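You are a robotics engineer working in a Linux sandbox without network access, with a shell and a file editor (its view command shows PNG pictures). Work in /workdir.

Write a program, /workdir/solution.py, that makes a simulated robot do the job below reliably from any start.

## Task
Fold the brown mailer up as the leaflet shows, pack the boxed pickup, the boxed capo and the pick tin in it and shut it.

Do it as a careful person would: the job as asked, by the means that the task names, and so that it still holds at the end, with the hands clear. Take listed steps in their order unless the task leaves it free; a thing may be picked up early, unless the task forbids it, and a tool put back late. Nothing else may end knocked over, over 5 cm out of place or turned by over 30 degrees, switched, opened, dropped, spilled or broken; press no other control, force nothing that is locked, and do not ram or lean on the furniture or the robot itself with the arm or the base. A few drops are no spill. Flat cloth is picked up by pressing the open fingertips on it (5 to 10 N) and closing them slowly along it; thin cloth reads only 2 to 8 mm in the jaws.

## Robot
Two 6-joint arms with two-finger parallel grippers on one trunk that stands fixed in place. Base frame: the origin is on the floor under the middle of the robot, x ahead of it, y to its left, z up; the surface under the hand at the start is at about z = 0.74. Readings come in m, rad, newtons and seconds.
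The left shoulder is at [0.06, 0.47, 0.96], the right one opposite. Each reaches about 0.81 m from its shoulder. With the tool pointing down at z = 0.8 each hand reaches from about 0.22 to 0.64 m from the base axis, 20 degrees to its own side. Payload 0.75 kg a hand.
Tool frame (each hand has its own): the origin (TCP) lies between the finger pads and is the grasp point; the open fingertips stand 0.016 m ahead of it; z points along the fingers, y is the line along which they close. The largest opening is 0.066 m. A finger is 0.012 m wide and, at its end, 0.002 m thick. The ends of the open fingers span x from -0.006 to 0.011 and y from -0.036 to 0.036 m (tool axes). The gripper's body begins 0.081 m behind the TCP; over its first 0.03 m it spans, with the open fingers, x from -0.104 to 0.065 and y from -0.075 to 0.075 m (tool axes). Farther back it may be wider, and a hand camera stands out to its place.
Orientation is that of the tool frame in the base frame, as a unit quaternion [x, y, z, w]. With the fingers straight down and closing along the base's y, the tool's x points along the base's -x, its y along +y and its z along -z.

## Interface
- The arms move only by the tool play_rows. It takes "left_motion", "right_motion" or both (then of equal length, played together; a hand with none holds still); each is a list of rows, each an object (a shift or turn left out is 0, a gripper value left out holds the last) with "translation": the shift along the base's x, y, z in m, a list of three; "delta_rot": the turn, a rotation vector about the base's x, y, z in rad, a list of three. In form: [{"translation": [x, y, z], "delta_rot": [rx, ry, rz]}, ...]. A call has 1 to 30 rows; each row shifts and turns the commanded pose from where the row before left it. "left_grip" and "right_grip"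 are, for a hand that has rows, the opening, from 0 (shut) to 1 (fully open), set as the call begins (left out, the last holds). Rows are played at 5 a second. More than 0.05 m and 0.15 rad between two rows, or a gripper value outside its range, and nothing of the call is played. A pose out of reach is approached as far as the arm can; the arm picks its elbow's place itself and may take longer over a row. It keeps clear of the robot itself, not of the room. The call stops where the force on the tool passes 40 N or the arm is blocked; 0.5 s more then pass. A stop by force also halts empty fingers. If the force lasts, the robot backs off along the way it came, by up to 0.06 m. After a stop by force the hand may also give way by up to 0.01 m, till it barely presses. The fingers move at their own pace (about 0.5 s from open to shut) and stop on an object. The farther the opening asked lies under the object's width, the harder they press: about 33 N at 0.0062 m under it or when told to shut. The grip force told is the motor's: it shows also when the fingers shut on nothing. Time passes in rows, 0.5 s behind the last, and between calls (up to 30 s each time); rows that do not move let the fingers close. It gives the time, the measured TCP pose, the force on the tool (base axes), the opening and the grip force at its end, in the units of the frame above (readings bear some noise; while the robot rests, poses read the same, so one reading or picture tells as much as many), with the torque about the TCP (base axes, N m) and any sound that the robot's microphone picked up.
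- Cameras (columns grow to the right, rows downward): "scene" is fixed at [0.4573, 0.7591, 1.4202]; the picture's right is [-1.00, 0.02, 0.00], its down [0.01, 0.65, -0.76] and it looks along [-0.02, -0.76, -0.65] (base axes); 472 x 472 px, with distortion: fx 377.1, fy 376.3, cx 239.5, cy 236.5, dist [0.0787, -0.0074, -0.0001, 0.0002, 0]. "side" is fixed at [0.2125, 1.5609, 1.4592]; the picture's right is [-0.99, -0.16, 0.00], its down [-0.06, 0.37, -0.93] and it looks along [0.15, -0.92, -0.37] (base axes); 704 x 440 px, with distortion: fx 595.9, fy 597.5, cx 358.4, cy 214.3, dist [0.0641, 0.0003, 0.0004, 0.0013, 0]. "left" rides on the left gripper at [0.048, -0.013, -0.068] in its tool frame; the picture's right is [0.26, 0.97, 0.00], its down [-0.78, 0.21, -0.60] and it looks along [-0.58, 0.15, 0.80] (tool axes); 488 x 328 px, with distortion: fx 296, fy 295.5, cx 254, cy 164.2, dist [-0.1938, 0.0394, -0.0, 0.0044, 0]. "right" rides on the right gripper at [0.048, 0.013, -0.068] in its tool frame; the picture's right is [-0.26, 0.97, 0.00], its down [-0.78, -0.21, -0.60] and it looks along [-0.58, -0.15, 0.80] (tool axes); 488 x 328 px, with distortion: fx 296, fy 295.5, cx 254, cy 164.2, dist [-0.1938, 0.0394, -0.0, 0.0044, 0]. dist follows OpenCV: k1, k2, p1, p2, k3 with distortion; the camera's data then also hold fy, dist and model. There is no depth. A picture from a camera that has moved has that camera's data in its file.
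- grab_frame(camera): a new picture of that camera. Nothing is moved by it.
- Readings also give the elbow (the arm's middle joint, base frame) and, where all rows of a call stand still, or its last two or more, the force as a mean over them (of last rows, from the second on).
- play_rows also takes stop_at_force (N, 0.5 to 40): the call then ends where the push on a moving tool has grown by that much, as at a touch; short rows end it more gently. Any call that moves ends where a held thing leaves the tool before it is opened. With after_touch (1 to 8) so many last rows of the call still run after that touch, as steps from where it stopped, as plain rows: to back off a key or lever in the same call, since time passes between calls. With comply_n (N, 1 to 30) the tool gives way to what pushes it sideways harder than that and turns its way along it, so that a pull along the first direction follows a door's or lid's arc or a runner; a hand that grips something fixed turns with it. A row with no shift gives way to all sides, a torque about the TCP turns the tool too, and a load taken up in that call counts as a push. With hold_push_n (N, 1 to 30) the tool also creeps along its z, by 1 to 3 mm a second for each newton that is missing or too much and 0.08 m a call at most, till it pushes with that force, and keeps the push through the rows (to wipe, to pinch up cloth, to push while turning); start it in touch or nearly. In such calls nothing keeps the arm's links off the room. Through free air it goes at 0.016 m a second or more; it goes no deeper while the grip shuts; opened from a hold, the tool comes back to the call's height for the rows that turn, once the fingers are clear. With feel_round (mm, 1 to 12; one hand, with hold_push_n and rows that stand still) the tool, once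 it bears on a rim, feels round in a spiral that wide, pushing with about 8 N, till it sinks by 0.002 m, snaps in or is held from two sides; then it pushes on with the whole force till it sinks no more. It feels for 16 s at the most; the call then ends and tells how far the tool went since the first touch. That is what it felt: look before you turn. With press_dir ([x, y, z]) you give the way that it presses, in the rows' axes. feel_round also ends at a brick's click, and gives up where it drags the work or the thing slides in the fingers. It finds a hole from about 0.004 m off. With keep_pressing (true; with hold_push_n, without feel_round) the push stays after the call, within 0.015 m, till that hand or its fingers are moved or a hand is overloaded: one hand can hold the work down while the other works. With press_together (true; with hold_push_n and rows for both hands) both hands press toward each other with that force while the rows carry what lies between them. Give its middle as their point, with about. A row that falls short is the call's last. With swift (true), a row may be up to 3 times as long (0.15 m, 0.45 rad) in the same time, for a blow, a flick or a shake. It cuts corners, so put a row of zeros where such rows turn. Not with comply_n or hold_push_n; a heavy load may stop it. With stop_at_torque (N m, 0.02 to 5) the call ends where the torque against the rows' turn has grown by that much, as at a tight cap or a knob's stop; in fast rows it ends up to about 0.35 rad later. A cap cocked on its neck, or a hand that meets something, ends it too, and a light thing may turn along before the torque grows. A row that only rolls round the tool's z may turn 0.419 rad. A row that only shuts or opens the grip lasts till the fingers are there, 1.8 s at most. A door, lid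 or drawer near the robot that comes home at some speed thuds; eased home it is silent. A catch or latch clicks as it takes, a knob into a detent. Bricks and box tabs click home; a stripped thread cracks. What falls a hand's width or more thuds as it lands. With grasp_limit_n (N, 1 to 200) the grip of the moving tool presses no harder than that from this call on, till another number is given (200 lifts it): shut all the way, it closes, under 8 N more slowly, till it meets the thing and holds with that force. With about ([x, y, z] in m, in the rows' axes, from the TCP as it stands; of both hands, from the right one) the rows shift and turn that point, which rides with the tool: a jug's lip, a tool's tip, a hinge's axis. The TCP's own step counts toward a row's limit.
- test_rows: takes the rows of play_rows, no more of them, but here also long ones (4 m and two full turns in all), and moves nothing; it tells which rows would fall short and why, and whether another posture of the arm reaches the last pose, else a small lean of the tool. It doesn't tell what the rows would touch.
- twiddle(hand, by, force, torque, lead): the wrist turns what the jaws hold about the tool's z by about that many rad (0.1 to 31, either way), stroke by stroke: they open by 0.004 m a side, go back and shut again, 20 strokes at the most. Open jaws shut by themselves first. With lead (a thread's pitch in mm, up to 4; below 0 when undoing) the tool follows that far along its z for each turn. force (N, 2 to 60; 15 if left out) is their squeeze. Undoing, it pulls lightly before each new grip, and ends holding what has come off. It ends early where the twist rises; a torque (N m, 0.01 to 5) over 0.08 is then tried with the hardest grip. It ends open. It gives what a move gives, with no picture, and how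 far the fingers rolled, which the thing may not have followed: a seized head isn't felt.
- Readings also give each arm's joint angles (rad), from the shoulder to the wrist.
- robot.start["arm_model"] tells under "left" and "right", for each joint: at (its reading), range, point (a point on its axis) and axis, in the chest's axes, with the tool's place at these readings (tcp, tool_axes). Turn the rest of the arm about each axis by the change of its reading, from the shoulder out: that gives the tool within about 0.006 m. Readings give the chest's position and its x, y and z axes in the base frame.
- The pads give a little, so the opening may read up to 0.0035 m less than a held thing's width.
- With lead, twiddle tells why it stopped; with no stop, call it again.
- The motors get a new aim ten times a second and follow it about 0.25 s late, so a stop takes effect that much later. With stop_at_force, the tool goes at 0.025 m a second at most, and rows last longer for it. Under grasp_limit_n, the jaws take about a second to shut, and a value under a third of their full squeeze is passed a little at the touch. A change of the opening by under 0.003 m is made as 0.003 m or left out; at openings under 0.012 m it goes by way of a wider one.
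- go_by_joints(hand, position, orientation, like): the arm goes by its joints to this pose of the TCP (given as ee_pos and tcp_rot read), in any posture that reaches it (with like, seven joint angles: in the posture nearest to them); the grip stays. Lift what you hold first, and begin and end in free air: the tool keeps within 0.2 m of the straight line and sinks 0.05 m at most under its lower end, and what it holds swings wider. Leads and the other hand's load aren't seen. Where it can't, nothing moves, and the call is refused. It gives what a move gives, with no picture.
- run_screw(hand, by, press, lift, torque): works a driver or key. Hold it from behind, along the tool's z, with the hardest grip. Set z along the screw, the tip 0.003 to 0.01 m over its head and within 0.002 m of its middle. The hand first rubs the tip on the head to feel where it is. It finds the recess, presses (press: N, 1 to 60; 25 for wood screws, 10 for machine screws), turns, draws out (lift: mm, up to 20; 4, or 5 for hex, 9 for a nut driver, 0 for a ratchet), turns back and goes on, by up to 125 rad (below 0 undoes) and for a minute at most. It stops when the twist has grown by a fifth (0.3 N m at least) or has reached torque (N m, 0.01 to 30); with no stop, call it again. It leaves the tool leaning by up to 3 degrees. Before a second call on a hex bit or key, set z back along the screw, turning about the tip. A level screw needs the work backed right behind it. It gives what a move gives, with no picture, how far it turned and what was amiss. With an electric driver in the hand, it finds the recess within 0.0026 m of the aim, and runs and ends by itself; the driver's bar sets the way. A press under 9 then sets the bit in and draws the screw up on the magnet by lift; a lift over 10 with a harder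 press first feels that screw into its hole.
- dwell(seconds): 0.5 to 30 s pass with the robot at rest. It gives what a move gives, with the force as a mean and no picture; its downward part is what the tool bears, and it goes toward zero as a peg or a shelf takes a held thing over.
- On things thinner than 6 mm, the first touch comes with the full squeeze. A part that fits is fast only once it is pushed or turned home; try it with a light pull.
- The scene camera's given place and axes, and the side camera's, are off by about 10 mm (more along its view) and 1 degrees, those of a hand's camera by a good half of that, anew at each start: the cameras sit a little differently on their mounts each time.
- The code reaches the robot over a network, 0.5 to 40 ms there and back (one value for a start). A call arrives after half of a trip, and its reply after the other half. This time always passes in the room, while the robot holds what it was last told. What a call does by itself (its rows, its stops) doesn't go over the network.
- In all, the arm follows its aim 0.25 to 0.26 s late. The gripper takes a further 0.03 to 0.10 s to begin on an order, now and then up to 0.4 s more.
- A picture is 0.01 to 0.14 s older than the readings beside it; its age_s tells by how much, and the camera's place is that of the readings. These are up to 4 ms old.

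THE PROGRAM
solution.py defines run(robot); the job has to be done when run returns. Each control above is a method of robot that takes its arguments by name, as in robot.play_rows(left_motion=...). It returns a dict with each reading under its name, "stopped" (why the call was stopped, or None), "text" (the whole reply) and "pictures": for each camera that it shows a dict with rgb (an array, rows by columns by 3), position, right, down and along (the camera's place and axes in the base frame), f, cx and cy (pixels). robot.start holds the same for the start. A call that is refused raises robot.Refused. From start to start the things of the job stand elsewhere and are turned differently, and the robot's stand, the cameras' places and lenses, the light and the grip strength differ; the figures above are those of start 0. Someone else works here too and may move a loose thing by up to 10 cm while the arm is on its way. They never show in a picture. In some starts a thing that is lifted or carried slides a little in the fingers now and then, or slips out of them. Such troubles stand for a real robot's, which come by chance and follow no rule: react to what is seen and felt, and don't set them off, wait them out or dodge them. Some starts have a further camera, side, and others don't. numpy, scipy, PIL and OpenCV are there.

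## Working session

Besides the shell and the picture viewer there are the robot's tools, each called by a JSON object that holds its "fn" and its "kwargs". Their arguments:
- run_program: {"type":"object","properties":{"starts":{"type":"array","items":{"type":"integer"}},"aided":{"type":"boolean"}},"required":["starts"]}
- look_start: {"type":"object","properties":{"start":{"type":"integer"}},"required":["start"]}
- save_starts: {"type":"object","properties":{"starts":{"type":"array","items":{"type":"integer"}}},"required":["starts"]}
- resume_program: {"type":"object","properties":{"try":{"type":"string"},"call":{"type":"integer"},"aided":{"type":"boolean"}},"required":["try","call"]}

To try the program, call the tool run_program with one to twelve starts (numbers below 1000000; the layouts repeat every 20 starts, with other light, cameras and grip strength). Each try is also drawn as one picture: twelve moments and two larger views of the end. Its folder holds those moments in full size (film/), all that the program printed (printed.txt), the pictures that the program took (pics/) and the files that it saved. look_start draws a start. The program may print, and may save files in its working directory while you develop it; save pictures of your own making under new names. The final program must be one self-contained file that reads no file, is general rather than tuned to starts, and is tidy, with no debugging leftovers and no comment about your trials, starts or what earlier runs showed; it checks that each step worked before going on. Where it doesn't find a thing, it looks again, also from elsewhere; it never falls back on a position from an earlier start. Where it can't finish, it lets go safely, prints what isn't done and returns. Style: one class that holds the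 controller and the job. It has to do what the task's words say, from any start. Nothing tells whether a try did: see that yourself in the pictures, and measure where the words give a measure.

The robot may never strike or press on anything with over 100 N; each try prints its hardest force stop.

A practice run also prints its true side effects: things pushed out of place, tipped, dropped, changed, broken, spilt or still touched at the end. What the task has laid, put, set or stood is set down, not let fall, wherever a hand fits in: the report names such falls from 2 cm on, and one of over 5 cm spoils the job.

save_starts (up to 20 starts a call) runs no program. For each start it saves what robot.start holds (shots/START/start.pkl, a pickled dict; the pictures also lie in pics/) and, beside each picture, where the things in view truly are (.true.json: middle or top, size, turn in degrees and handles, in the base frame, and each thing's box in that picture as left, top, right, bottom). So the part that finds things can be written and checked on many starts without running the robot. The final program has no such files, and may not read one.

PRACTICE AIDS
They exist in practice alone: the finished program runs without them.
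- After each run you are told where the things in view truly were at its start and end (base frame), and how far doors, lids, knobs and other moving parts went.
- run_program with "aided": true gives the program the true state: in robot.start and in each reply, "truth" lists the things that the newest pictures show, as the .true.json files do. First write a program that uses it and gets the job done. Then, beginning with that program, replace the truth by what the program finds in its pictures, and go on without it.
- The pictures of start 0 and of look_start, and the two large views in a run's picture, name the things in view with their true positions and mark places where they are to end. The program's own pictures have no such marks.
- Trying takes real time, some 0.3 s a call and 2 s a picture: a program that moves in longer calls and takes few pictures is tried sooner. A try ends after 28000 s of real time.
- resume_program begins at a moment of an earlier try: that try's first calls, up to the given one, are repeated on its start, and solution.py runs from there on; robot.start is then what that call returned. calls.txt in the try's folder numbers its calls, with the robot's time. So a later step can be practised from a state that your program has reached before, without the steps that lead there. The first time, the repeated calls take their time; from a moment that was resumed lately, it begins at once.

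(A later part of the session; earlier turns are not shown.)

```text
truly, parts that move: brown mailer front wall turns from 90 (shut) to 0 (open) degrees: 0 at the start, 0 to 146.4 on the way, 89.9 at the end; brown mailer right front ear turns from 90 (shut) to 0 (open) degrees: -0 at the start, -27.6 to 152.1 on the way, 90.2 at the end; brown mailer right outer wall turns from 90 (shut) to 0 (open) degrees: 0 at the start, 0 to 90.4 on the way, 23.9 at the end; brown mailer right wall top turns from 90 (shut) to 0 (open) degrees: 0 at the start, -0.4 to 61.3 on the way, 12.7 at the end; brown mailer right inner wall turns from 90 (shut) to 0 (open) degrees: 0 at the start, -0.8 to 145 on the way, 73.5 at the end; brown mailer back wall turns from 90 (shut) to 0 (open) degrees: -0 at the start, -0.5 to 90.5 on the way, 87.8 at the end; brown mailer right back ear turns from 90 (shut) to 0 (open) degrees: 0 at the start, 0 to 153.3 on the way, 91.8 at the end; brown mailer left front ear turns from 90 (shut) to 0 (open) degrees: -0 at the start, -27.6 to 140.9 on the way, 89.6 at the end
WRONG 695 False {'right outer': 33} {'right outer': 21} [ 1. -1.  1.]
WRONG 737 False {'right top': 61, 'right inner': 119} {'right top': 90, 'right inner': 90} [ 2. -2. -1.]
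WRONG 826 False {'right outer': 52, 'right top': 34, 'right inner': 80} {'right outer': 78, 'right top': 59, 'right inner': 119} [ 1.  1. -0.]
WRONG 841 False {'right outer': 0} {'right outer': 52} [-2. -1.  0.]
WRONG 856 False {'right top': 0} {'right top': 37} [-3. -1.  0.]
TROUBLE 856 the mailer does not come along ['pack', 'bring_by_wall', 'bring']
WRONG 1048 False {'right outer': 28, 'right back ear': 127} {'right outer': 0, 'right back ear': 94} [-58.   7. -90.]
TROUBLE 1050 the right hand cannot reach [401.  52. 784.] ['tuck_flap', 'bring_by_wall', 'bring', 'carry']
WRONG 1065 False {'right back ear': 92} {'right back ear': 127} [-59.   7. -91.]
WRONG 1081 False {'right back ear': 126} {'right back ear': 92} [-58.   7. -89.]
TROUBLE 1083 the right hand cannot reach [401.  53. 784.] ['tuck_flap', 'bring_by_wall', 'bring', 'carry']
WRONG 1098 False {'right back ear': 92} {'right back ear': 126} [-58.   9. -90.]
WRONG 1114 False {'right back ear': 125} {'right back ear': 94} [-58.  10. -90.]
TROUBLE 1116 the right hand cannot reach [401.  53. 784.] ['tuck_flap', 'bring_by_wall', 'bring', 'carry']
last done: packing the pick tin cpu 77

start 318: the program ran to its end; ended at 1834 s after 1131 calls; force stops 0; side effects: none; picture: runs/069_start318/film.png
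truly, at the start (base frame, m): brown mailer middle [0.353, 0.311, 0.741], turned -102.0 degrees; boxed pickup middle [0.402, -0.142, 0.76], turned 80.0 degrees; brown mailer inside top [0.357, 0.31, 0.743], turned -102.0 degrees; boxed capo middle [0.25, -0.116, 0.758], turned 80.0 degrees; pick tin middle [0.326, -0.129, 0.757], turned 80.0 degrees; brown mailer back wall middle [0.447, 0.291, 0.741], turned to -0.0 degrees (shut 90.0, open 0.0); red goods board middle [0.328, -0.129, 0.744], turned 80.0 degrees; brown mailer left back ear middle [0.472, 0.416, 0.741], turned to 0.0 degrees (shut 90.0, open 0.0); brown mailer left outer wall middle [0.382, 0.446, 0.741], turned to 0.0 degrees (shut 90.0, open 0.0); brown mailer front wall middle [0.259, 0.331, 0.741], turned to 0.0 degrees (shut 90.0, open 0.0); brown mailer right back ear middle [0.419, 0.167, 0.741], turned to 0.0 degrees (shut 90.0, open 0.0); brown mailer lid middle [0.539, 0.271, 0.741], turned to -0.0 degrees (shut 90.0, open 0.0); brown mailer right outer wall middle [0.324, 0.176, 0.741], turned to 0.0 degrees (shut 90.0, open 0.0); brown mailer left wall top middle [0.39, 0.483, 0.741], turned to 0.0 degrees (shut 90.0, open 0.0); brown mailer left front ear middle [0.287, 0.456, 0.741], turned to -0.0 degrees (shut 90.0, open 0.0); brown mailer left lid wing middle [0.564, 0.386, 0.741], turned to 0.0 degrees (shut 90.0, open 0.0)
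truly, at the end (base frame, m): brown mailer left wall top middle [0.394, 0.22, 0.811], turned to 82.0 degrees (shut 90.0, open 0.0); brown mailer left outer wall middle [0.395, 0.224, 0.776], turned to 89.7 degrees (shut 90.0, open 0.0); brown mailer left inner wall middle [0.394, 0.217, 0.777], turned to 97.3 degrees (shut 90.0, open 0.0); brown mailer left lid wing middle [0.394, 0.209, 0.783], turned to 96.2 degrees (shut 90.0, open 0.0); red goods board middle [0.328, -0.13, 0.744], turned 81.0 degrees; brown mailer lid middle [0.382, 0.121, 0.808], turned to 91.1 degrees (shut 90.0, open 0.0); brown mailer front wall middle [0.321, 0.129, 0.776], turned to 89.2 degrees (shut 90.0, open 0.0); brown mailer tuck flap middle [0.324, 0.128, 0.775], turned to 88.5 degrees (shut 90.0, open 0.0); brown mailer right wall top middle [0.37, 0.022, 0.811], turned to 83.3 degrees (shut 90.0, open 0.0); brown mailer back wall middle [0.443, 0.114, 0.776], turned to 91.1 degrees (shut 90.0, open 0.0); orange patch cord middle [0.619, -0.214, 0.752]; brown mailer right outer wall middle [0.37, 0.018, 0.776], turned to 89.6 degrees (shut 90.0, open 0.0); brown mailer right inner wall middle [0.371, 0.025, 0.777], turned to 96.0 degrees (shut 90.0, open 0.0); orange jack plug middle [0.602, -0.096, 0.756], turned -179.0 degrees; orange jack plug middle [0.636, -0.096, 0.756], turned -180.0 degrees; blue patch cord middle [0.693, -0.214, 0.752]
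truly, parts that move: brown mailer back wall turns from 90 (shut) to 0 (open) degrees: -0 at the start, -0.5 to 92.2 on the way, 91.1 at the end; brown mailer left back ear turns from 90 (shut) to 0 (open) degrees: 0 at the start, 0 to 153.1 on the way, 89.6 at the end; brown mailer left outer wall turns from 90 (shut) to 0 (open) degrees: 0 at the start, -0.1 to 90.6 on the way, 89.7 at the end; brown mailer front wall turns from 90 (shut) to 0 (open) degrees: 0 at the start, 0 to 147.6 on the way, 89.2 at the end; brown mailer right back ear turns from 90 (shut) to 0 (open) degrees: 0 at the start, 0 to 153.9 on the way, 89.6 at the end; brown mailer lid turns from 90 (shut) to 0 (open) degrees: -0 at the start, -3.1 to 91.1 on the way, 91.1 at the end; brown mailer right outer wall turns from 90 (shut) to 0 (open) degrees: 0 at the start, 0 to 90.3 on the way, 89.6 at the end; brown mailer left wall top turns from 90 (shut) to 0 (open) degrees: 0 at the start, 0 to 153.3 on the way, 82 at the end
TROUBLE 1025 the right wing panel stands at 11 degrees ['wing', 'expect']
last done: shutting the lid cpu 66

start 319: the program ran to its end; ended at 2025 s after 1268 calls; force stops 2, the hardest at 43 N; side effects: none; picture: runs/069_start319/film.png
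truly, at the start (base frame, m): brown mailer middle [0.287, 0.144, 0.741], turned -56.0 degrees; boxed pickup middle [0.311, -0.176, 0.76], turned -110.0 degrees; brown mailer inside top [0.291, 0.146, 0.743], turned -56.0 degrees; boxed capo middle [0.457, -0.227, 0.758], turned -110.0 degrees; pick tin middle [0.384, -0.201, 0.757], turned -110.0 degrees; red goods board middle [0.382, -0.201, 0.744], turned -110.0 degrees; brown mailer right outer wall middle [0.365, 0.03, 0.741], turned to 0.0 degrees (shut 90.0, open 0.0); brown mailer back wall middle [0.367, 0.198, 0.741], turned to -0.0 degrees (shut 90.0, open 0.0); brown mailer right back ear middle [0.437, 0.092, 0.741], turned to 0.0 degrees (shut 90.0, open 0.0); brown mailer right wall top middle [0.386, -0.001, 0.741], turned to 0.0 degrees (shut 90.0, open 0.0); brown mailer front wall middle [0.208, 0.09, 0.741], turned to 0.0 degrees (shut 90.0, open 0.0); brown mailer right front ear middle [0.281, -0.015, 0.741], turned to -0.0 degrees (shut 90.0, open 0.0); brown mailer right inner wall middle [0.407, -0.032, 0.741], turned to 0.0 degrees (shut 90.0, open 0.0); orange jack plug middle [0.552, -0.146, 0.756], turned -179.0 degrees; brown mailer lid middle [0.445, 0.251, 0.741], turned to -0.0 degrees (shut 90.0, open 0.0); brown mailer right lid wing middle [0.511, 0.154, 0.741], turned to 0.0 degrees (shut 90.0, open 0.0)
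truly, at the end (base frame, m): brown mailer left wall top middle [0.382, 0.222, 0.811], turned to 81.1 degrees (shut 90.0, open 0.0); red goods board middle [0.382, -0.201, 0.744], turned -110.0 degrees; brown mailer left outer wall middle [0.382, 0.225, 0.776], turned to 89.7 degrees (shut 90.0, open 0.0); brown mailer left inner wall middle [0.381, 0.218, 0.778], turned to 98.2 degrees (shut 90.0, open 0.0); orange patch cord middle [0.569, -0.264, 0.752]; brown mailer lid middle [0.38, 0.122, 0.819], turned to 80.5 degrees (shut 90.0, open 0.0); orange jack plug middle [0.552, -0.146, 0.756], turned -179.0 degrees; brown mailer tuck flap middle [0.321, 0.123, 0.797], turned to 97.7 degrees (shut 90.0, open 0.0); brown mailer front wall middle [0.317, 0.123, 0.776], turned to 89.1 degrees (shut 90.0, open 0.0); orange jack plug middle [0.586, -0.146, 0.756], turned -180.0 degrees; brown mailer back wall middle [0.44, 0.12, 0.776], turned to 91.1 degrees (shut 90.0, open 0.0); brown mailer right wall top middle [0.377, 0.022, 0.811], turned to 87.8 degrees (shut 90.0, open 0.0); brown mailer right outer wall middle [0.377, 0.018, 0.776], turned to 89.6 degrees (shut 90.0, open 0.0); blue patch cord middle [0.643, -0.264, 0.752]; brown mailer right lid wing middle [0.374, 0.034, 0.794], turned to 98.0 degrees (shut 90.0, open 0.0); blue jack plug middle [0.626, -0.146, 0.756], turned -2.0 degrees
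truly, parts that move: brown mailer right outer wall turns from 90 (shut) to 0 (open) degrees: 0 at the start, 0 to 90.3 on the way, 89.6 at the end; brown mailer back wall turns from 90 (shut) to 0 (open) degrees: -0 at the start, -0.6 to 92.2 on the way, 91.1 at the end; brown mailer right back ear turns from 90 (shut) to 0 (open) degrees: 0 at the start, 0 to 153.9 on the way, 89.6 at the end; brown mailer right wall top turns from 90 (shut) to 0 (open) degrees: 0 at the start, -0.1 to 148 on the way, 87.8 at the end; brown mailer front wall turns from 90 (shut) to 0 (open) degrees: 0 at the start, 0 to 144.8 on the way, 89.1 at the end; brown mailer right front ear turns from 90 (shut) to 0 (open) degrees: -0 at the start, -23.2 to 150.8 on the way, 89.5 at the end; brown mailer right inner wall turns from 90 (shut) to 0 (open) degrees: 0 at the start, -0.1 to 110.5 on the way, 91.9 at the end; brown mailer lid turns from 90 (shut) to 0 (open) degrees: -0 at the start, -3.2 to 87.5 on the way, 80.5 at the end
TROUBLE 666 the arm was stopped: stopped in row 23 (left hand): the arm was blocked; the commanded pose is now the measured one ['left_front_ear', 'swing', 'turn', 'move']
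WRONG 684 False {'left front ear': 66} {'left front ear': -1} [1. 0. 0.]
TROUBLE 1049 the right wing panel stands at 10 degrees ['wing', 'expect']
TROUBLE 1160 the lid panel stands at 82 degrees ['lid', 'expect']
TROUBLE 1206 the arm was stopped: stopped in row 4 (left hand): the force on the tool passed its limit at 42 N (the readings are from after the stop); the commanded pose is now the measured one ['lid', 'shut', 'move', 'move_hands']
TROUBLE 1254 the arm was stopped: stopped in row 3 (left hand): the force on the tool passed its limit at 43 N (the readings are from after the stop); the commanded pose is now the measured one ['lid', 'shut', 'move', 'move_hands']
last done: folding the right wing cpu 74
```

```bash
cd /workdir; for s in 303 304; do echo == $s; sed -n '/^CHECK 13/,$p' runs/069_start$s/out.txt | cut -c1-135 | grep -v "^Trouble" | head -78; done
```

```text
== 303
CHECK 13 919 t=1432 [358.  85. -12.] RI=96 RFE=90 RT=83 RO=90 RBE=90 F=89 B=90 LBE=90 LO=90 LFE=90 LI=98 LT=81
923 look r1 132:0.94 e[-1.8 -1.3  0.6] d1.3 LT=90(81)~5 RT=90(83)~5
928 pinch: box[ 0.  2. -1.]  w8.4 e[-1. -1. -1.]
935 look l1 156:0.93 e[-0.7  1.6 -1.2] d1.8 LT=90(81)~5
944 pinch: box[2. 2. 0.]  w2.0 e[ 0. -1.  0.]
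949 look l1 114:0.96 e[-0.9  0.9  0.3] d1.7 LT=90(81)~5
955 pinch: box[ 1.  1. -0.] L=-2 w1.7 e[ 0. -0.  1.]
957 top: box[ 1.  1. -0.] L=-0 T=111 w1.7 e[ 0. -1.  2.]
962 free: box[ 2.  1. -0.] T=58 w24.9 e[1. 0. 1.]
967 look l1 177:0.98 e[2.2 3.2 0.5] d1.8 T=56(58)~1 LT=89(81)~5
CHECK 14 968 t=1525 [391. 131. -91.] RI=95 RFE=90 RT=84 RO=90 RBE=90 F=90 B=89 LBE=90 LO=90 LFE=90 T=58 LI=98 LT=81
973 swept: box[ 3. -2. -1.] LW=117 w65.5 e[-2. -1.  0.]
977 top: box[ 3. -2. -1.] LW=161 w14.2 e[-3.  2.  0.]
980 free: box[ 3. -2. -1.] LW=93 w66.1 e[-0. -0.  1.]
985 look l1 129:0.98 e[4.2 0.7 0.6] d1.6 LW=95(93)~1 LT=89(82)~5
CHECK 15 988 t=1570 [393. 129. -91.] RI=95 RFE=90 RT=84 RO=90 RBE=90 F=90 B=90 LBE=90 LO=90 LFE=90 T=58 LW=93 LI=98 LT=82
995 pinch: box[ 2. -2. -1.]  w1.7 e[ 0. -2. -1.]
1001 look r1 209:0.98 e[-1.4  1.6  0.7] d1.6 LT=89(82)~5
1006 swept: box[-1.  1.  0.] L=9 RW=24 w65.5 e[23. 30.  1.]
1010 top: box[-1.  0.  0.] RW=19 T=56 w13.3 e[12. 15.  1.]
1013 free: box[12. -7. -8.] RW=12 w65.8 e[2. 1. 1.]
1018 look r1 137:0.90 e[2.7 1.4 0. ] d4.3 LT=89(82)~5 RFE=82(90)~2 RW=97(12)~2
1023 look r2 251:0.98 e[-1.7  2.4  0. ] d1.3 LT=88(82)~5 RFE=81(90)~2 RBE=82(90)~1 RW=10(12)~1
1027 look r3 186:0.91 e[-0.1  1.6  0.2] d0.9 LT=88(82)~5 RFE=81(90)~1 RBE=82(90)~1 RW=11(10)~0
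TROUBLE 1027 the right wing panel stands at 11 degrees ['wing', 'expect']
1030 trouble: box[ 2.  0. -0.] L=2 T=52 w2.0 e[  4. -10.  -1.] w65.8 e[ 2. -1.  0.]
1044 look l1 237:0.78 e[ 0.3  1.4 -0. ] d1.3 LT=88(82)~5 RFE=80(90)~4 RBE=82(90)~5 RO=96(90)~1
1051 pinch: box[ 2. -1.  0.]  w1.7 e[ 0. -1. -0.]
1056 look r1 269:0.85 e[-1.   2.   0.6] d1.5 LT=88(82)~5 RFE=81(90)~3 RBE=82(90)~5
1061 swept: box[ 2.  1. -1.] L=-1 RW=120 w65.8 e[ 1. -0.  0.]
1065 top: box[ 2.  1. -1.] L=1 RW=165 w12.8 e[ 3.  5. -0.]
1068 free: box[ 2.  1. -1.] RW=98 w66.1 e[ 0. -1.  1.]
1072 look r1 138:0.97 e[0.8 3.6 0.4] d1.3 LT=88(82)~5 RFE=81(90)~5 RBE=84(90)~2 RW=97(98)~1
CHECK 16 1075 t=1750 [381. 121. -97.] RI=95 RFE=90 RT=84 RO=90 RBE=90 F=90 B=90 RW=98 LBE=90 LO=90 LFE=90 T=52 LW=93 LI=98 LT=82
1081 look l1 230:0.91 e[1.2 2.6 0.5] d1.5 L=-1(0)~1 LT=88(82)~5 RFE=81(90)~4 RBE=83(90)~4 RO=96(90)~1
1085 0,55.37096570298583,62: box[ 3. -1. -0.] T=60 w61.8 e[ 0. -0.  1.]
1087 5,82,62: box[ 3. -1. -0.] L=6 T=81 w61.8 e[-0.  0.  3.]
1089 10,99,56: box[ 3. -1. -0.] L=10 T=96 w55.7 e[-0.  1.  5.]
1091 18,103,46: box[ 3. -1. -0.] L=16 T=101 w45.8 e[0. 1. 5.]
1093 30,108,46: box[ 3. -1. -0.] L=27 T=103 w46.4 e[1. 2. 9.]
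1095 42,111,46: box[ 3. -1. -0.] L=40 T=107 w46.7 e[1. 2. 8.]
1097 55,112,46: box[ 3.  1. -0.] L=54 w46.7 e[ 3. -0.  5.]
1099 68,112,46: box[ 3.  1. -0.] L=70 T=104 w46.7 e[ 3. -2.  2.]
1101 70: box[ 2. -1.  1.]  w65.8 e[2. 3. 3.]
1103 80: box[ 2. -1.  1.] L=79 T=99 w65.8 e[2. 2. 3.]
1105 91: box[ 2. -1.  1.] L=91 T=89 w65.8 e[1. 2. 3.]
1107 pressed: box[ 2. -1.  1.]  w66.1 e[1. 1. 2.]
1112 free: box[ 1. -2.  1.]  w65.5 e[-1. -0.  1.]
1116 look l1 313:0.73 e[ 0.2  2.2 -0.2] d1.2 L=87(91)~1 LT=88(82)~5 RFE=81(90)~3 RBE=83(90)~5
1121 look l2 267:0.92 e[0.8 1.8 0. ] d0.8 L=88(91)~0 LT=88(82)~5 RFE=80(90)~1 RBE=80(90)~1
CHECK 17 1122 t=1822 [380. 121. -97.] RI=95 RFE=90 RT=84 RO=90 RBE=90 F=89 B=91 L=91 RW=98 LBE=90 LO=90 LFE=90 T=88 LW=92 LI=98 LT=82
1132 end: box[ 2. -1. -0.] 
== 304
CHECK 13 940 t=1504 [355.  87. -12.] RI=96 RO=90 RFE=90 RT=83 F=89 RBE=90 B=89 LFE=90 LO=90 LT=81 LBE=90 LI=98
945 look r1 228:0.88 e[-0.9 -3.7  0.3] d1.2 LT=90(81)~5 RT=90(83)~5
950 pinch: box[-1.  4. -0.]  w8.6 e[ 1. -0. -1.]
958 look l1 180:0.92 e[-0.5  0.5 -0.3] d1.4 LT=90(81)~5
967 pinch: box[-1.  3.  0.]  w2.0 e[ 1.  2. -1.]
972 look l1 164:0.87 e[-2.1  0.3 -0.6] d1.5 LT=90(81)~5 RO=97(90)~1
978 pinch: box[0. 2. 1.] L=-3 w2.0 e[0. 1. 3.]
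980 top: box[0. 2. 1.] L=-2 T=112 w2.1 e[ 1. -2.  2.]
985 free: box[0. 2. 1.] T=61 w25.0 e[ 0. -0.  2.]
990 look l1 218:0.95 e[-0.   0.8 -0.2] d2.7 L=5(-1)~3 T=58(61)~1 LT=90(81)~5
994 look l2 178:0.92 e[ 0.1  0.9 -0.2] d2.1 T=58(61)~1 LT=90(81)~5
CHECK 14 995 t=1613 [389. 131. -90.] RI=95 RO=90 RFE=90 RT=84 F=90 RBE=90 B=89 LFE=90 LO=90 LT=81 LBE=90 LI=98 T=61
999 swept: box[ 2. -0.  0.] LW=118 w66.0 e[-3.  0.  1.]
1003 top: box[ 2. -0.  0.] LW=160 w14.4 e[-5.  3.  1.]
1006 free: box[ 2. -0.  0.] LW=96 w66.0 e[-1. -0.  1.]
1011 look l1 190:0.97 e[-0.1  0.6 -0.4] d1.8 LW=100(96)~1 LT=89(81)~5
CHECK 15 1014 t=1653 [388. 130. -90.] RI=95 RO=90 RFE=90 RT=84 F=90 RBE=90 B=89 LFE=90 LO=90 LT=81 LBE=90 LW=96 LI=98 T=61
1021 pinch: box[1. 2. 0.]  w2.6 e[-0.  0.  2.]
1026 look r1 191:0.96 e[-2.  -0.   0.2] d1.3 L=6(-1)~2 LO=96(90)~1 LT=90(81)~5
1030 swept: box[-2.  1.  1.] RW=26 L=9 w65.1 e[20. 29.  0.]
1034 top: box[-2.  1.  1.] RW=19 w13.7 e[10. 15. -0.]
1037 free: box[11. -8. -7.] B=91 RW=10 w66.0 e[-1.  1. -0.]
1042 look r1 116:0.96 e[-2.3 -0.7 -0.6] d6.2 LO=96(90)~5 LT=90(81)~5 RFE=83(90)~2 RW=95(10)~5
1047 look r2 168:0.95 e[-0.8 -1.9 -0.7] d1.3 LT=90(81)~5 RFE=82(90)~2 RW=10(10)~2
TROUBLE 1047 the right wing panel stands at 10 degrees ['wing', 'expect']
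1050 trouble: box[-2.  1.  1.] L=2 T=57 w3.0 e[ 4. -8.  2.] w66.0 e[-1.  2. -0.]
1062 look l1 151:0.91 e[-0.1 -0.  -0.4] d1.4 LT=90(81)~5 RFE=82(90)~5
1069 pinch: box[1. 2. 0.]  w2.6 e[0. 1. 2.]
1074 look r1 116:1.00 e[ 0.8  1.  -0.3] d2.5 LT=90(81)~5 RFE=82(90)~3
1079 look r2 364:0.93 e[-0.2  0.1 -0.7] d1.3 LT=90(81)~5 RFE=81(90)~2
1083 swept: box[-1.  0.  1.] RW=118 L=-1 w66.0 e[-0.  1. -2.]
1087 top: box[-1.  0.  1.] RW=164 L=1 w13.5 e[ 1.  6. -2.]
1090 free: box[-1.  0.  1.] RW=98 w66.0 e[-3.  1. -1.]
1095 look r1 145:0.99 e[ 0.1  0.4 -0.5] d4.4 LT=90(81)~5 RFE=83(90)~2 RBE=83(90)~2 RW=88(98)~2
1100 look r2 159:0.99 e[-0.4 -2.2 -0.4] d1.2 LT=90(81)~5 RW=99(98)~1
CHECK 16 1103 t=1830 [381. 117. -97.] RI=95 RO=90 RFE=90 RT=84 F=89 RBE=90 B=90 RW=98 LFE=90 LO=90 LT=81 LBE=90 LW=96 LI=98 T=57
1110 look l1 302:0.90 e[ 1.9  4.7 -0.6] d1.5 L=0(0)~1 LT=88(81)~5
1114 look l2 259:0.88 e[ 0.7  2.8 -0.4] d1.1 L=-0(0)~0 LT=87(81)~5
1118 0,59.862871429088976,62: box[ 3. -0.  0.] T=61 w61.5 e[1. 1. 2.]
1120 5,82,62: box[ 3. -0.  0.] L=5 T=80 w61.5 e[1. 1. 4.]
1122 10,99,56: box[ 3. -0.  0.] L=9 T=96 w55.5 e[1. 0. 6.]
1124 18,103,46: box[ 3. -0.  0.] L=16 T=102 w46.4 e[1. 3. 6.]
1126 30,108,46: box[ 3. -0.  0.] L=27 T=106 w46.5 e[1. 0. 6.]
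1128 42,111,46: box[ 3. -0.  0.] L=38 T=110 w46.8 e[2. 2. 8.]
1130 55,112,46: box[4. 1. 0.] L=52 w46.9 e[3. 1. 5.]
1132 68,112,46: box[5. 2. 0.] L=67 T=109 w47.5 e[ 4. -0.  3.]
1134 70: box[ 2. -1.  1.] L=66 T=104 w66.0 e[2. 4. 6.]
1136 80: box[ 2. -1.  1.] L=78 T=99 w66.0 e[2. 2. 4.]
1138 91: box[ 2. -1.  1.] B=87 L=85 T=93 w65.4 e[ 2.  8. 14.]
1140 pressed: box[ 2. -1.  1.]  w66.0 e[ 2.  9. 14.]
1145 free: box[ 2. -1.  1.] B=90 L=82 T=96 w66.0 e[0. 1. 2.]
1149 look l1 317:0.96 e[ 4.3  4.3 -0.5] d1.4 L=77(82)~1
TROUBLE 1149 the lid panel stands at 77 degrees ['lid', 'expect']
1152 trouble: box[ 5. -4.  1.]  w66.0 e[2. 0. 2.] w66.0 e[ 1. -2.  1.]
1165 look l1 230:0.87 e[ 3.6  5.1 -0.6] d1.5 
1172 look l1 175:0.93 e[ 1.3 -1.1 -0.6] d1.3 L=80(82)~1
1177 0,91.5253261806413,62: box[-1. -1.  1.]  w62.0 e[ 1. -1. -1.]
1179 5,82,62: box[-1. -1.  1.]  w62.0 e[ 1.  0. -0.]
1181 10,99,56: box[-1. -1.  1.]  w56.0 e[1. 1. 1.]
1183 18,103,46: box[-1. -1.  1.]  w46.0 e[0. 0. 0.]
1185 30,108,46: box[-1. -1.  1.]  w46.0 e[1. 1. 1.]
1187 42,111,46: box[-1. -1.  1.]  w46.0 e[0. 0. 0.]
1189 55,112,46: box[-1. -1.  1.]  w46.0 e[2. 1. 1.]
1191 68,112,46: box[-1. -1.  1.] B=84 L=88 T=90 w44.2 e[ 1.  9. 16.]
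1193 70: box[-1. -1.  1.] B=91 L=81 T=98 w65.5 e[1. 7. 7.]
1195 80: box[-1. -1.  1.]  w65.3 e[ 1. 14. 16.]
1197 91: box[-1. -1.  1.]  w64.6 e[ 1. 24. 30.]
TROUBLE 1198 the arm was stopped: stopped in row 3 (left hand): the force on the tool passed its limit at 42 N (the readings are from a
1201 trouble: box[-1. -1.  1.]  w65.5 e[0. 0. 0.] w66.0 e[0. 0. 0.]
1216 look l1 288:0.90 e[ 1.3  1.  -0.6] d1.5 L=79(81)~1 T=90(98)~5
1222 look l1 231:0.84 e[ 0.4  1.  -0.5] d1.3 L=80(81)~1
1226 0,92.962254460684,62: box[ 1. -0.  1.]  w62.0 e[ 0. -1. -1.]
1228 5,82,62: box[ 1. -0.  1.]  w62.0 e[ 1. -1. -1.]
1230 10,99,56: box[ 1. -0.  1.]  w56.0 e[ 0. -1. -1.]
1232 18,103,46: box[ 1. -0.  1.]  w46.0 e[-1. -1. -1.]
1234 30,108,46: box[ 1. -0.  1.]  w46.0 e[ 0.  0. -1.]
1236 42,111,46: box[ 1. -0.  1.]  w46.0 e[ 0. -1. -0.]
1238 55,112,46: box[ 1. -0.  1.]  w46.0 e[ 0. -1. -0.]
```

```bash
cd /workdir; wc -l src/*.py d2/devsub.py; cat mk.sh; cat src/a_head.py
```

```text
  149 src/a2_sight.py
  221 src/a_head.py
  352 src/b2_see.py
  256 src/b_arm.py
  368 src/c_ops.py
  290 src/d_job.py
  115 d2/devsub.py
 1751 total
(cat src/a_head.py src/a2_sight.py src/b_arm.py src/b2_see.py src/c_ops.py src/d_job.py d2/devsub.py; echo "$1") > solution.py
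"""Fold a roll-end mailer from its flat blank, pack three goods in it and shut it.

Lengths are in mm and angles in degrees, but joint angles in rad. A pose is a 4 x 4 matrix; a hand's
pose has the tool's axes and its origin between the fingertips. The mailer's frame lies on the table
under the middle of its floor, with y toward the lid.
"""
import functools
import itertools
import re

import cv2
import numpy as np
from scipy.ndimage import map_coordinates
from scipy.optimize import least_squares
from scipy.spatial import cKDTree
from scipy.spatial.transform import Rotation

X, Y, UP = np.eye(3)
HANDS = ('left', 'right')
SIDE = {'left': -1, 'right': 1}
OTHER = {'left': 'right', 'right': 'left'}
TABLE = 740.0
OPEN = 66.0
PACK_SLANT = 19
SHUT_SLANT = 12
BOARD = 9.0
TRIES = 4

# Where the mailer has to lie for the hands to reach each part of it: x, y and turn.
FLAT_SPOT = 277, 210, -106
HOOK_SPOT = 293, 228, -93
TURNING_SPOT = 345, 205, -52
FRONT_SPOT = 366, 146, -8
BACK_SPOT = 390, 126, -7
RIGHT_EAR_SPOT = 322, 180, -76
RIGHT_WALL_SPOT = 406, 150, -52
LEFT_EAR_SPOT = 440, 110, -60
LEFT_WALL_SPOT = 430, 114, -105
PACK_SPOT = 354, 86, -12
SHUT_SPOT = 388, 128, -92
DRAG_POINTS = [(x, y, 3) for y, half in ((-25, 210), (30, 210), (95, 130), (190, 120)) for x in np.linspace(-half, half, 7)]

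# The goods: size, tint (the logarithms of red and of blue over green, and their spread) and place along the mailer.
GOODS = {'boxed pickup': ((100, 45, 22), ((-0.12, 0.34), 0.24), 3),
         'boxed capo': ((85, 36, 18), ((-0.46, -0.15), 0.2), 53.5),
         'pick tin': ((60, 42, 16), ((0.1, -0.78), 0.3), -50.5)}
GOODS_AREAS = (390, -200), (500, -130), (310, -260), (330, -70), (460, -280), (360, 80), (390, -200)


class Trouble(Exception):
    """A step did not work."""


def unit(v):
    v = np.asarray(v, float)
    return v / np.linalg.norm(v, axis=-1, keepdims=True)


def cos_sin(angle):
    return np.cos(np.radians(angle)), np.sin(np.radians(angle))


def pose_of(rot=np.eye(3), origin=(0, 0, 0)):
    shape = np.broadcast_shapes(np.shape(rot)[:-2], np.shape(origin)[:-1])
    pose = np.zeros(shape + (4, 4))
    pose[..., :3, :3], pose[..., :3, 3], pose[..., 3, 3] = rot, origin, 1
    return pose


def shift(*by):
    return pose_of(origin=np.asarray(by[0] if len(by) == 1 else by, float))


def spin(axis, angle, about=(0, 0, 0)):
    """The turn by an angle about a line."""
    c, s = cos_sin(np.asarray(angle)[..., None, None])
    cross = np.cross(np.eye(3), unit(axis))
    rot = np.eye(3) + s * cross + (1 - c) * cross @ cross
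    return pose_of(rot, np.asarray(about, float) - rot @ np.asarray(about, float))


def apply(pose, points):
    return np.asarray(points, float) @ np.swapaxes(pose[..., :3, :3], -1, -2) + (
        pose[..., None, :3, 3] if pose.ndim > 2 else pose[:3, 3])


def inverse(pose):
    return np.linalg.inv(pose)


def turn_between(a, b):
    return Rotation.from_matrix(b[:3, :3] @ a[:3, :3].T).as_rotvec()


def blend(a, b, part):
    rot = Rotation.from_rotvec(turn_between(a, b) * part).as_matrix() @ a[:3, :3]
    return pose_of(rot, a[:3, 3] + part * (b[:3, 3] - a[:3, 3]))


def on_table(x, y, yaw):
    return shift(np.stack([x, y, np.full(np.shape(x), TABLE)], -1)) @ spin(UP, yaw)


def spot_of(pose):
    return np.array([pose[0, 3], pose[1, 3], np.degrees(np.arctan2(pose[1, 0], pose[0, 0]))])


def hand_pose(tip, camera, lean=0, toward=0):
    """Fingers down with the camera's side at one bearing, then leant toward another."""
    x = np.array([*cos_sin(camera), 0])
    upright = pose_of(np.c_[x, np.cross(-UP, x), -UP])
    return shift(tip) @ spin([*cos_sin(toward + 90), 0], lean) @ upright


# The blank: for each panel its parent, a point of its crease, the way it points and its outline.
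def oblong(x0, x1, y0, y1):
    return [(x0, y0), (x1, y0), (x1, y1), (x0, y1)]


def cut_out():
    ear = [(100, 64.3), (153.5, 64.3), (158.5, 69), (158.5, 113), (133, 126), (100, 128.3)]
    wing = [(92.8, 133), (102, 134.5), (112, 138.7), (122, 145.5), (132, 155.5), (143, 169), (153, 183.5),
            (153, 222.3), (92.8, 243.5)]
    tuck = [(88, 250.2), (87.6, 292), (85.3, 301), (80, 308), (71, 312.3)]
    panels = {
        'floor': (None, (0, 61.6), (0, -1), oblong(-103.2, 103.2, -61.6, 61.6)),
        'front': ('floor', (0, -61.6), (0, -1), oblong(-100, 100, -130.7, -61.6)),
        'back': ('floor', (0, 61.6), (0, 1), oblong(-100, 100, 61.6, 130.5)),
        'lid': ('back', (0, 130.5), (0, 1), oblong(-92.8, 92.8, 130.5, 250.2)),
        'tuck': ('lid', (0, 250.2), (0, 1), tuck + [(-x, y) for x, y in tuck[::-1]])}
    for name, side in SIDE.items():
        for part, parent, crease, outline in (
                ('front ear', 'front', 100, np.multiply(ear, (1, -1))), ('back ear', 'back', 100, ear),
                ('wing', 'lid', 92.8, wing), ('outer', 'floor', 103.2, oblong(103.2, 172.6, -63, 63)),
                ('top', name + ' outer', 172.6, oblong(172.6, 179.1, -58.6, 58.6)),
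                ('inner', name + ' top', 179.1, [(179.1, -58.5), (247.3, -56.2), (247.3, 56.2), (179.1, 58.5)])):
            panels[f'{name} {part}'] = parent, (side * crease, 0), (side, 0), np.multiply(outline, (side, 1))
    return panels


def grid(low, high, step):
    axes = [np.linspace(a, b, int(np.ceil((b - a) / c)) + 1) for a, b, c in np.broadcast(low, high, step)]
    return np.stack(np.meshgrid(*axes), -1).reshape(-1, len(axes))


def fill(outline):
    """Points spread over a panel."""
    outline = np.array(outline, np.float32)
    inside = [p for p in grid(outline.min(0), outline.max(0), 9) if cv2.pointPolygonTest(outline, p, True) > -2]
    return np.c_[inside, np.full(len(inside), CARD / 2)]


def branch(name):
    """The numbers of a panel and of all that hang on it."""
    return [list(PANELS).index(name)] + [number for child in PANELS if PANELS[child][0] == name for number in branch(child)]


BLOCK = grid((-0.5, -0.5, 0), (0.5, 0.5, 1), (0.25, 0.25, 1))
CARD = 3.0
PANELS = cut_out()
BRANCHES = {name: branch(name) for name in PANELS}
PANEL_POINTS = {name: fill(panel[3]) for name, panel in PANELS.items()}


def crease(name, angle):
    """What folding a panel by an angle does to it, in the axes of the flat blank."""
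    _, point, way, _ = PANELS[name]
    return spin(np.cross([*way, 0], UP), angle, [*point, CARD / 2])


def panel_poses(folds):
    poses = {None: np.eye(4)}
    for name, (parent, *_) in PANELS.items():
        poses[name] = poses[parent] @ crease(name, folds[name]) if folds.get(name) else poses[parent]
    return poses


@functools.lru_cache(64)
def stacked_poses(angles):
    poses = panel_poses(dict(zip(PANELS, angles)))
    return np.array([poses[name] for name in PANELS])


def grip_at(x, y, bearing, camera):
    """A pinch on the flat blank: the fingers point along a bearing, the camera to their left (1) or right (-1)."""
    along = np.array([*cos_sin(bearing), 0])
    side = camera * np.cross(UP, along)
    return pose_of(np.c_[side, np.cross(along, side), along], (x, y, CARD / 2))


LOW_EAR_GRIP, MIDDLE_EAR_GRIP, HIGH_EAR_GRIP = grip_at(-132, 96, -8, -1), grip_at(-134, 84, -60, 1), grip_at(-134, 96, -65, 1)

# The arms: waist, shoulder, elbow, forearm roll, wrist pitch and wrist roll.
TCP_TO_TIP = shift(2.5, 0, 16)
WRIST_TO_TOOL = np.array([[0, 0, 1.0], [0, 1, 0], [-1, 0, 0]])
JOINT_STIFFNESS = np.array([75, 265, 227, 14, 37, 14.0]) * 1000
JOINT_SAG = np.array([0, 0.042, 0.021, 0.07, 0.055, 0]) / 1000
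JOINT_FRICTION = np.array([0.0028, 0, 0.0073, 0.0027, 0.0034, 0.003])
SHOULDER_FRICTION = 0.03 / 1000
BEYOND_REACH = -0.1
PLATFORM_EDGE, PLATFORM_TOP = 180, 833
GRIPPER_BLOCKS = np.array([((-27, -76, -118), (23, 76, -91)), ((35, -34, -108), (60, 34, -84)),
                           ((-118, -30, -153), (-27, 30, -106)), ((-35, -35, -246), (30, 35, -118))], float)
GRIPPER_CORNERS = np.array([(x, y, z) for block in GRIPPER_BLOCKS
                            for x in block[:, 0] for y in block[:, 1] for z in block[:, 2]])

GRIPPER_BODY = np.vstack([grid(*block, 18) for block in GRIPPER_BLOCKS])
CLEARANCE = 24
ARM_ERRORS = np.r_[np.radians([1, 1, 1, 2, 2, 1.5]), 8, 8, 8, np.radians([1, 1, 1])]
CAMERA_SHAKE = np.r_[0.7, 0.7, 0.7, np.radians([0.2, 0.2, 0.2])]
EDGE_NOISE = 1.5
GREATEST_FOLDS = {'floor': 55, 'outer': 50, 'back': 94, 'lid': 94}
SEARCH_SPAN = np.array([132, 168, 49])
BARE_TABLE = (195, -110), (640, 540)
FREE_SPACE = np.array([(1, 0, 530), (1, 0.7, 770)])


def gripper_points(width):
    fingers = [(x * (6 + back / 3), side * (width / 2 + outer * back * 0.3), -back)
               for back in range(0, 73, 12) for x in (-1, 1) for side in (-1, 1) for outer in (0, 1)]
    return np.vstack([GRIPPER_BODY, fingers])
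```

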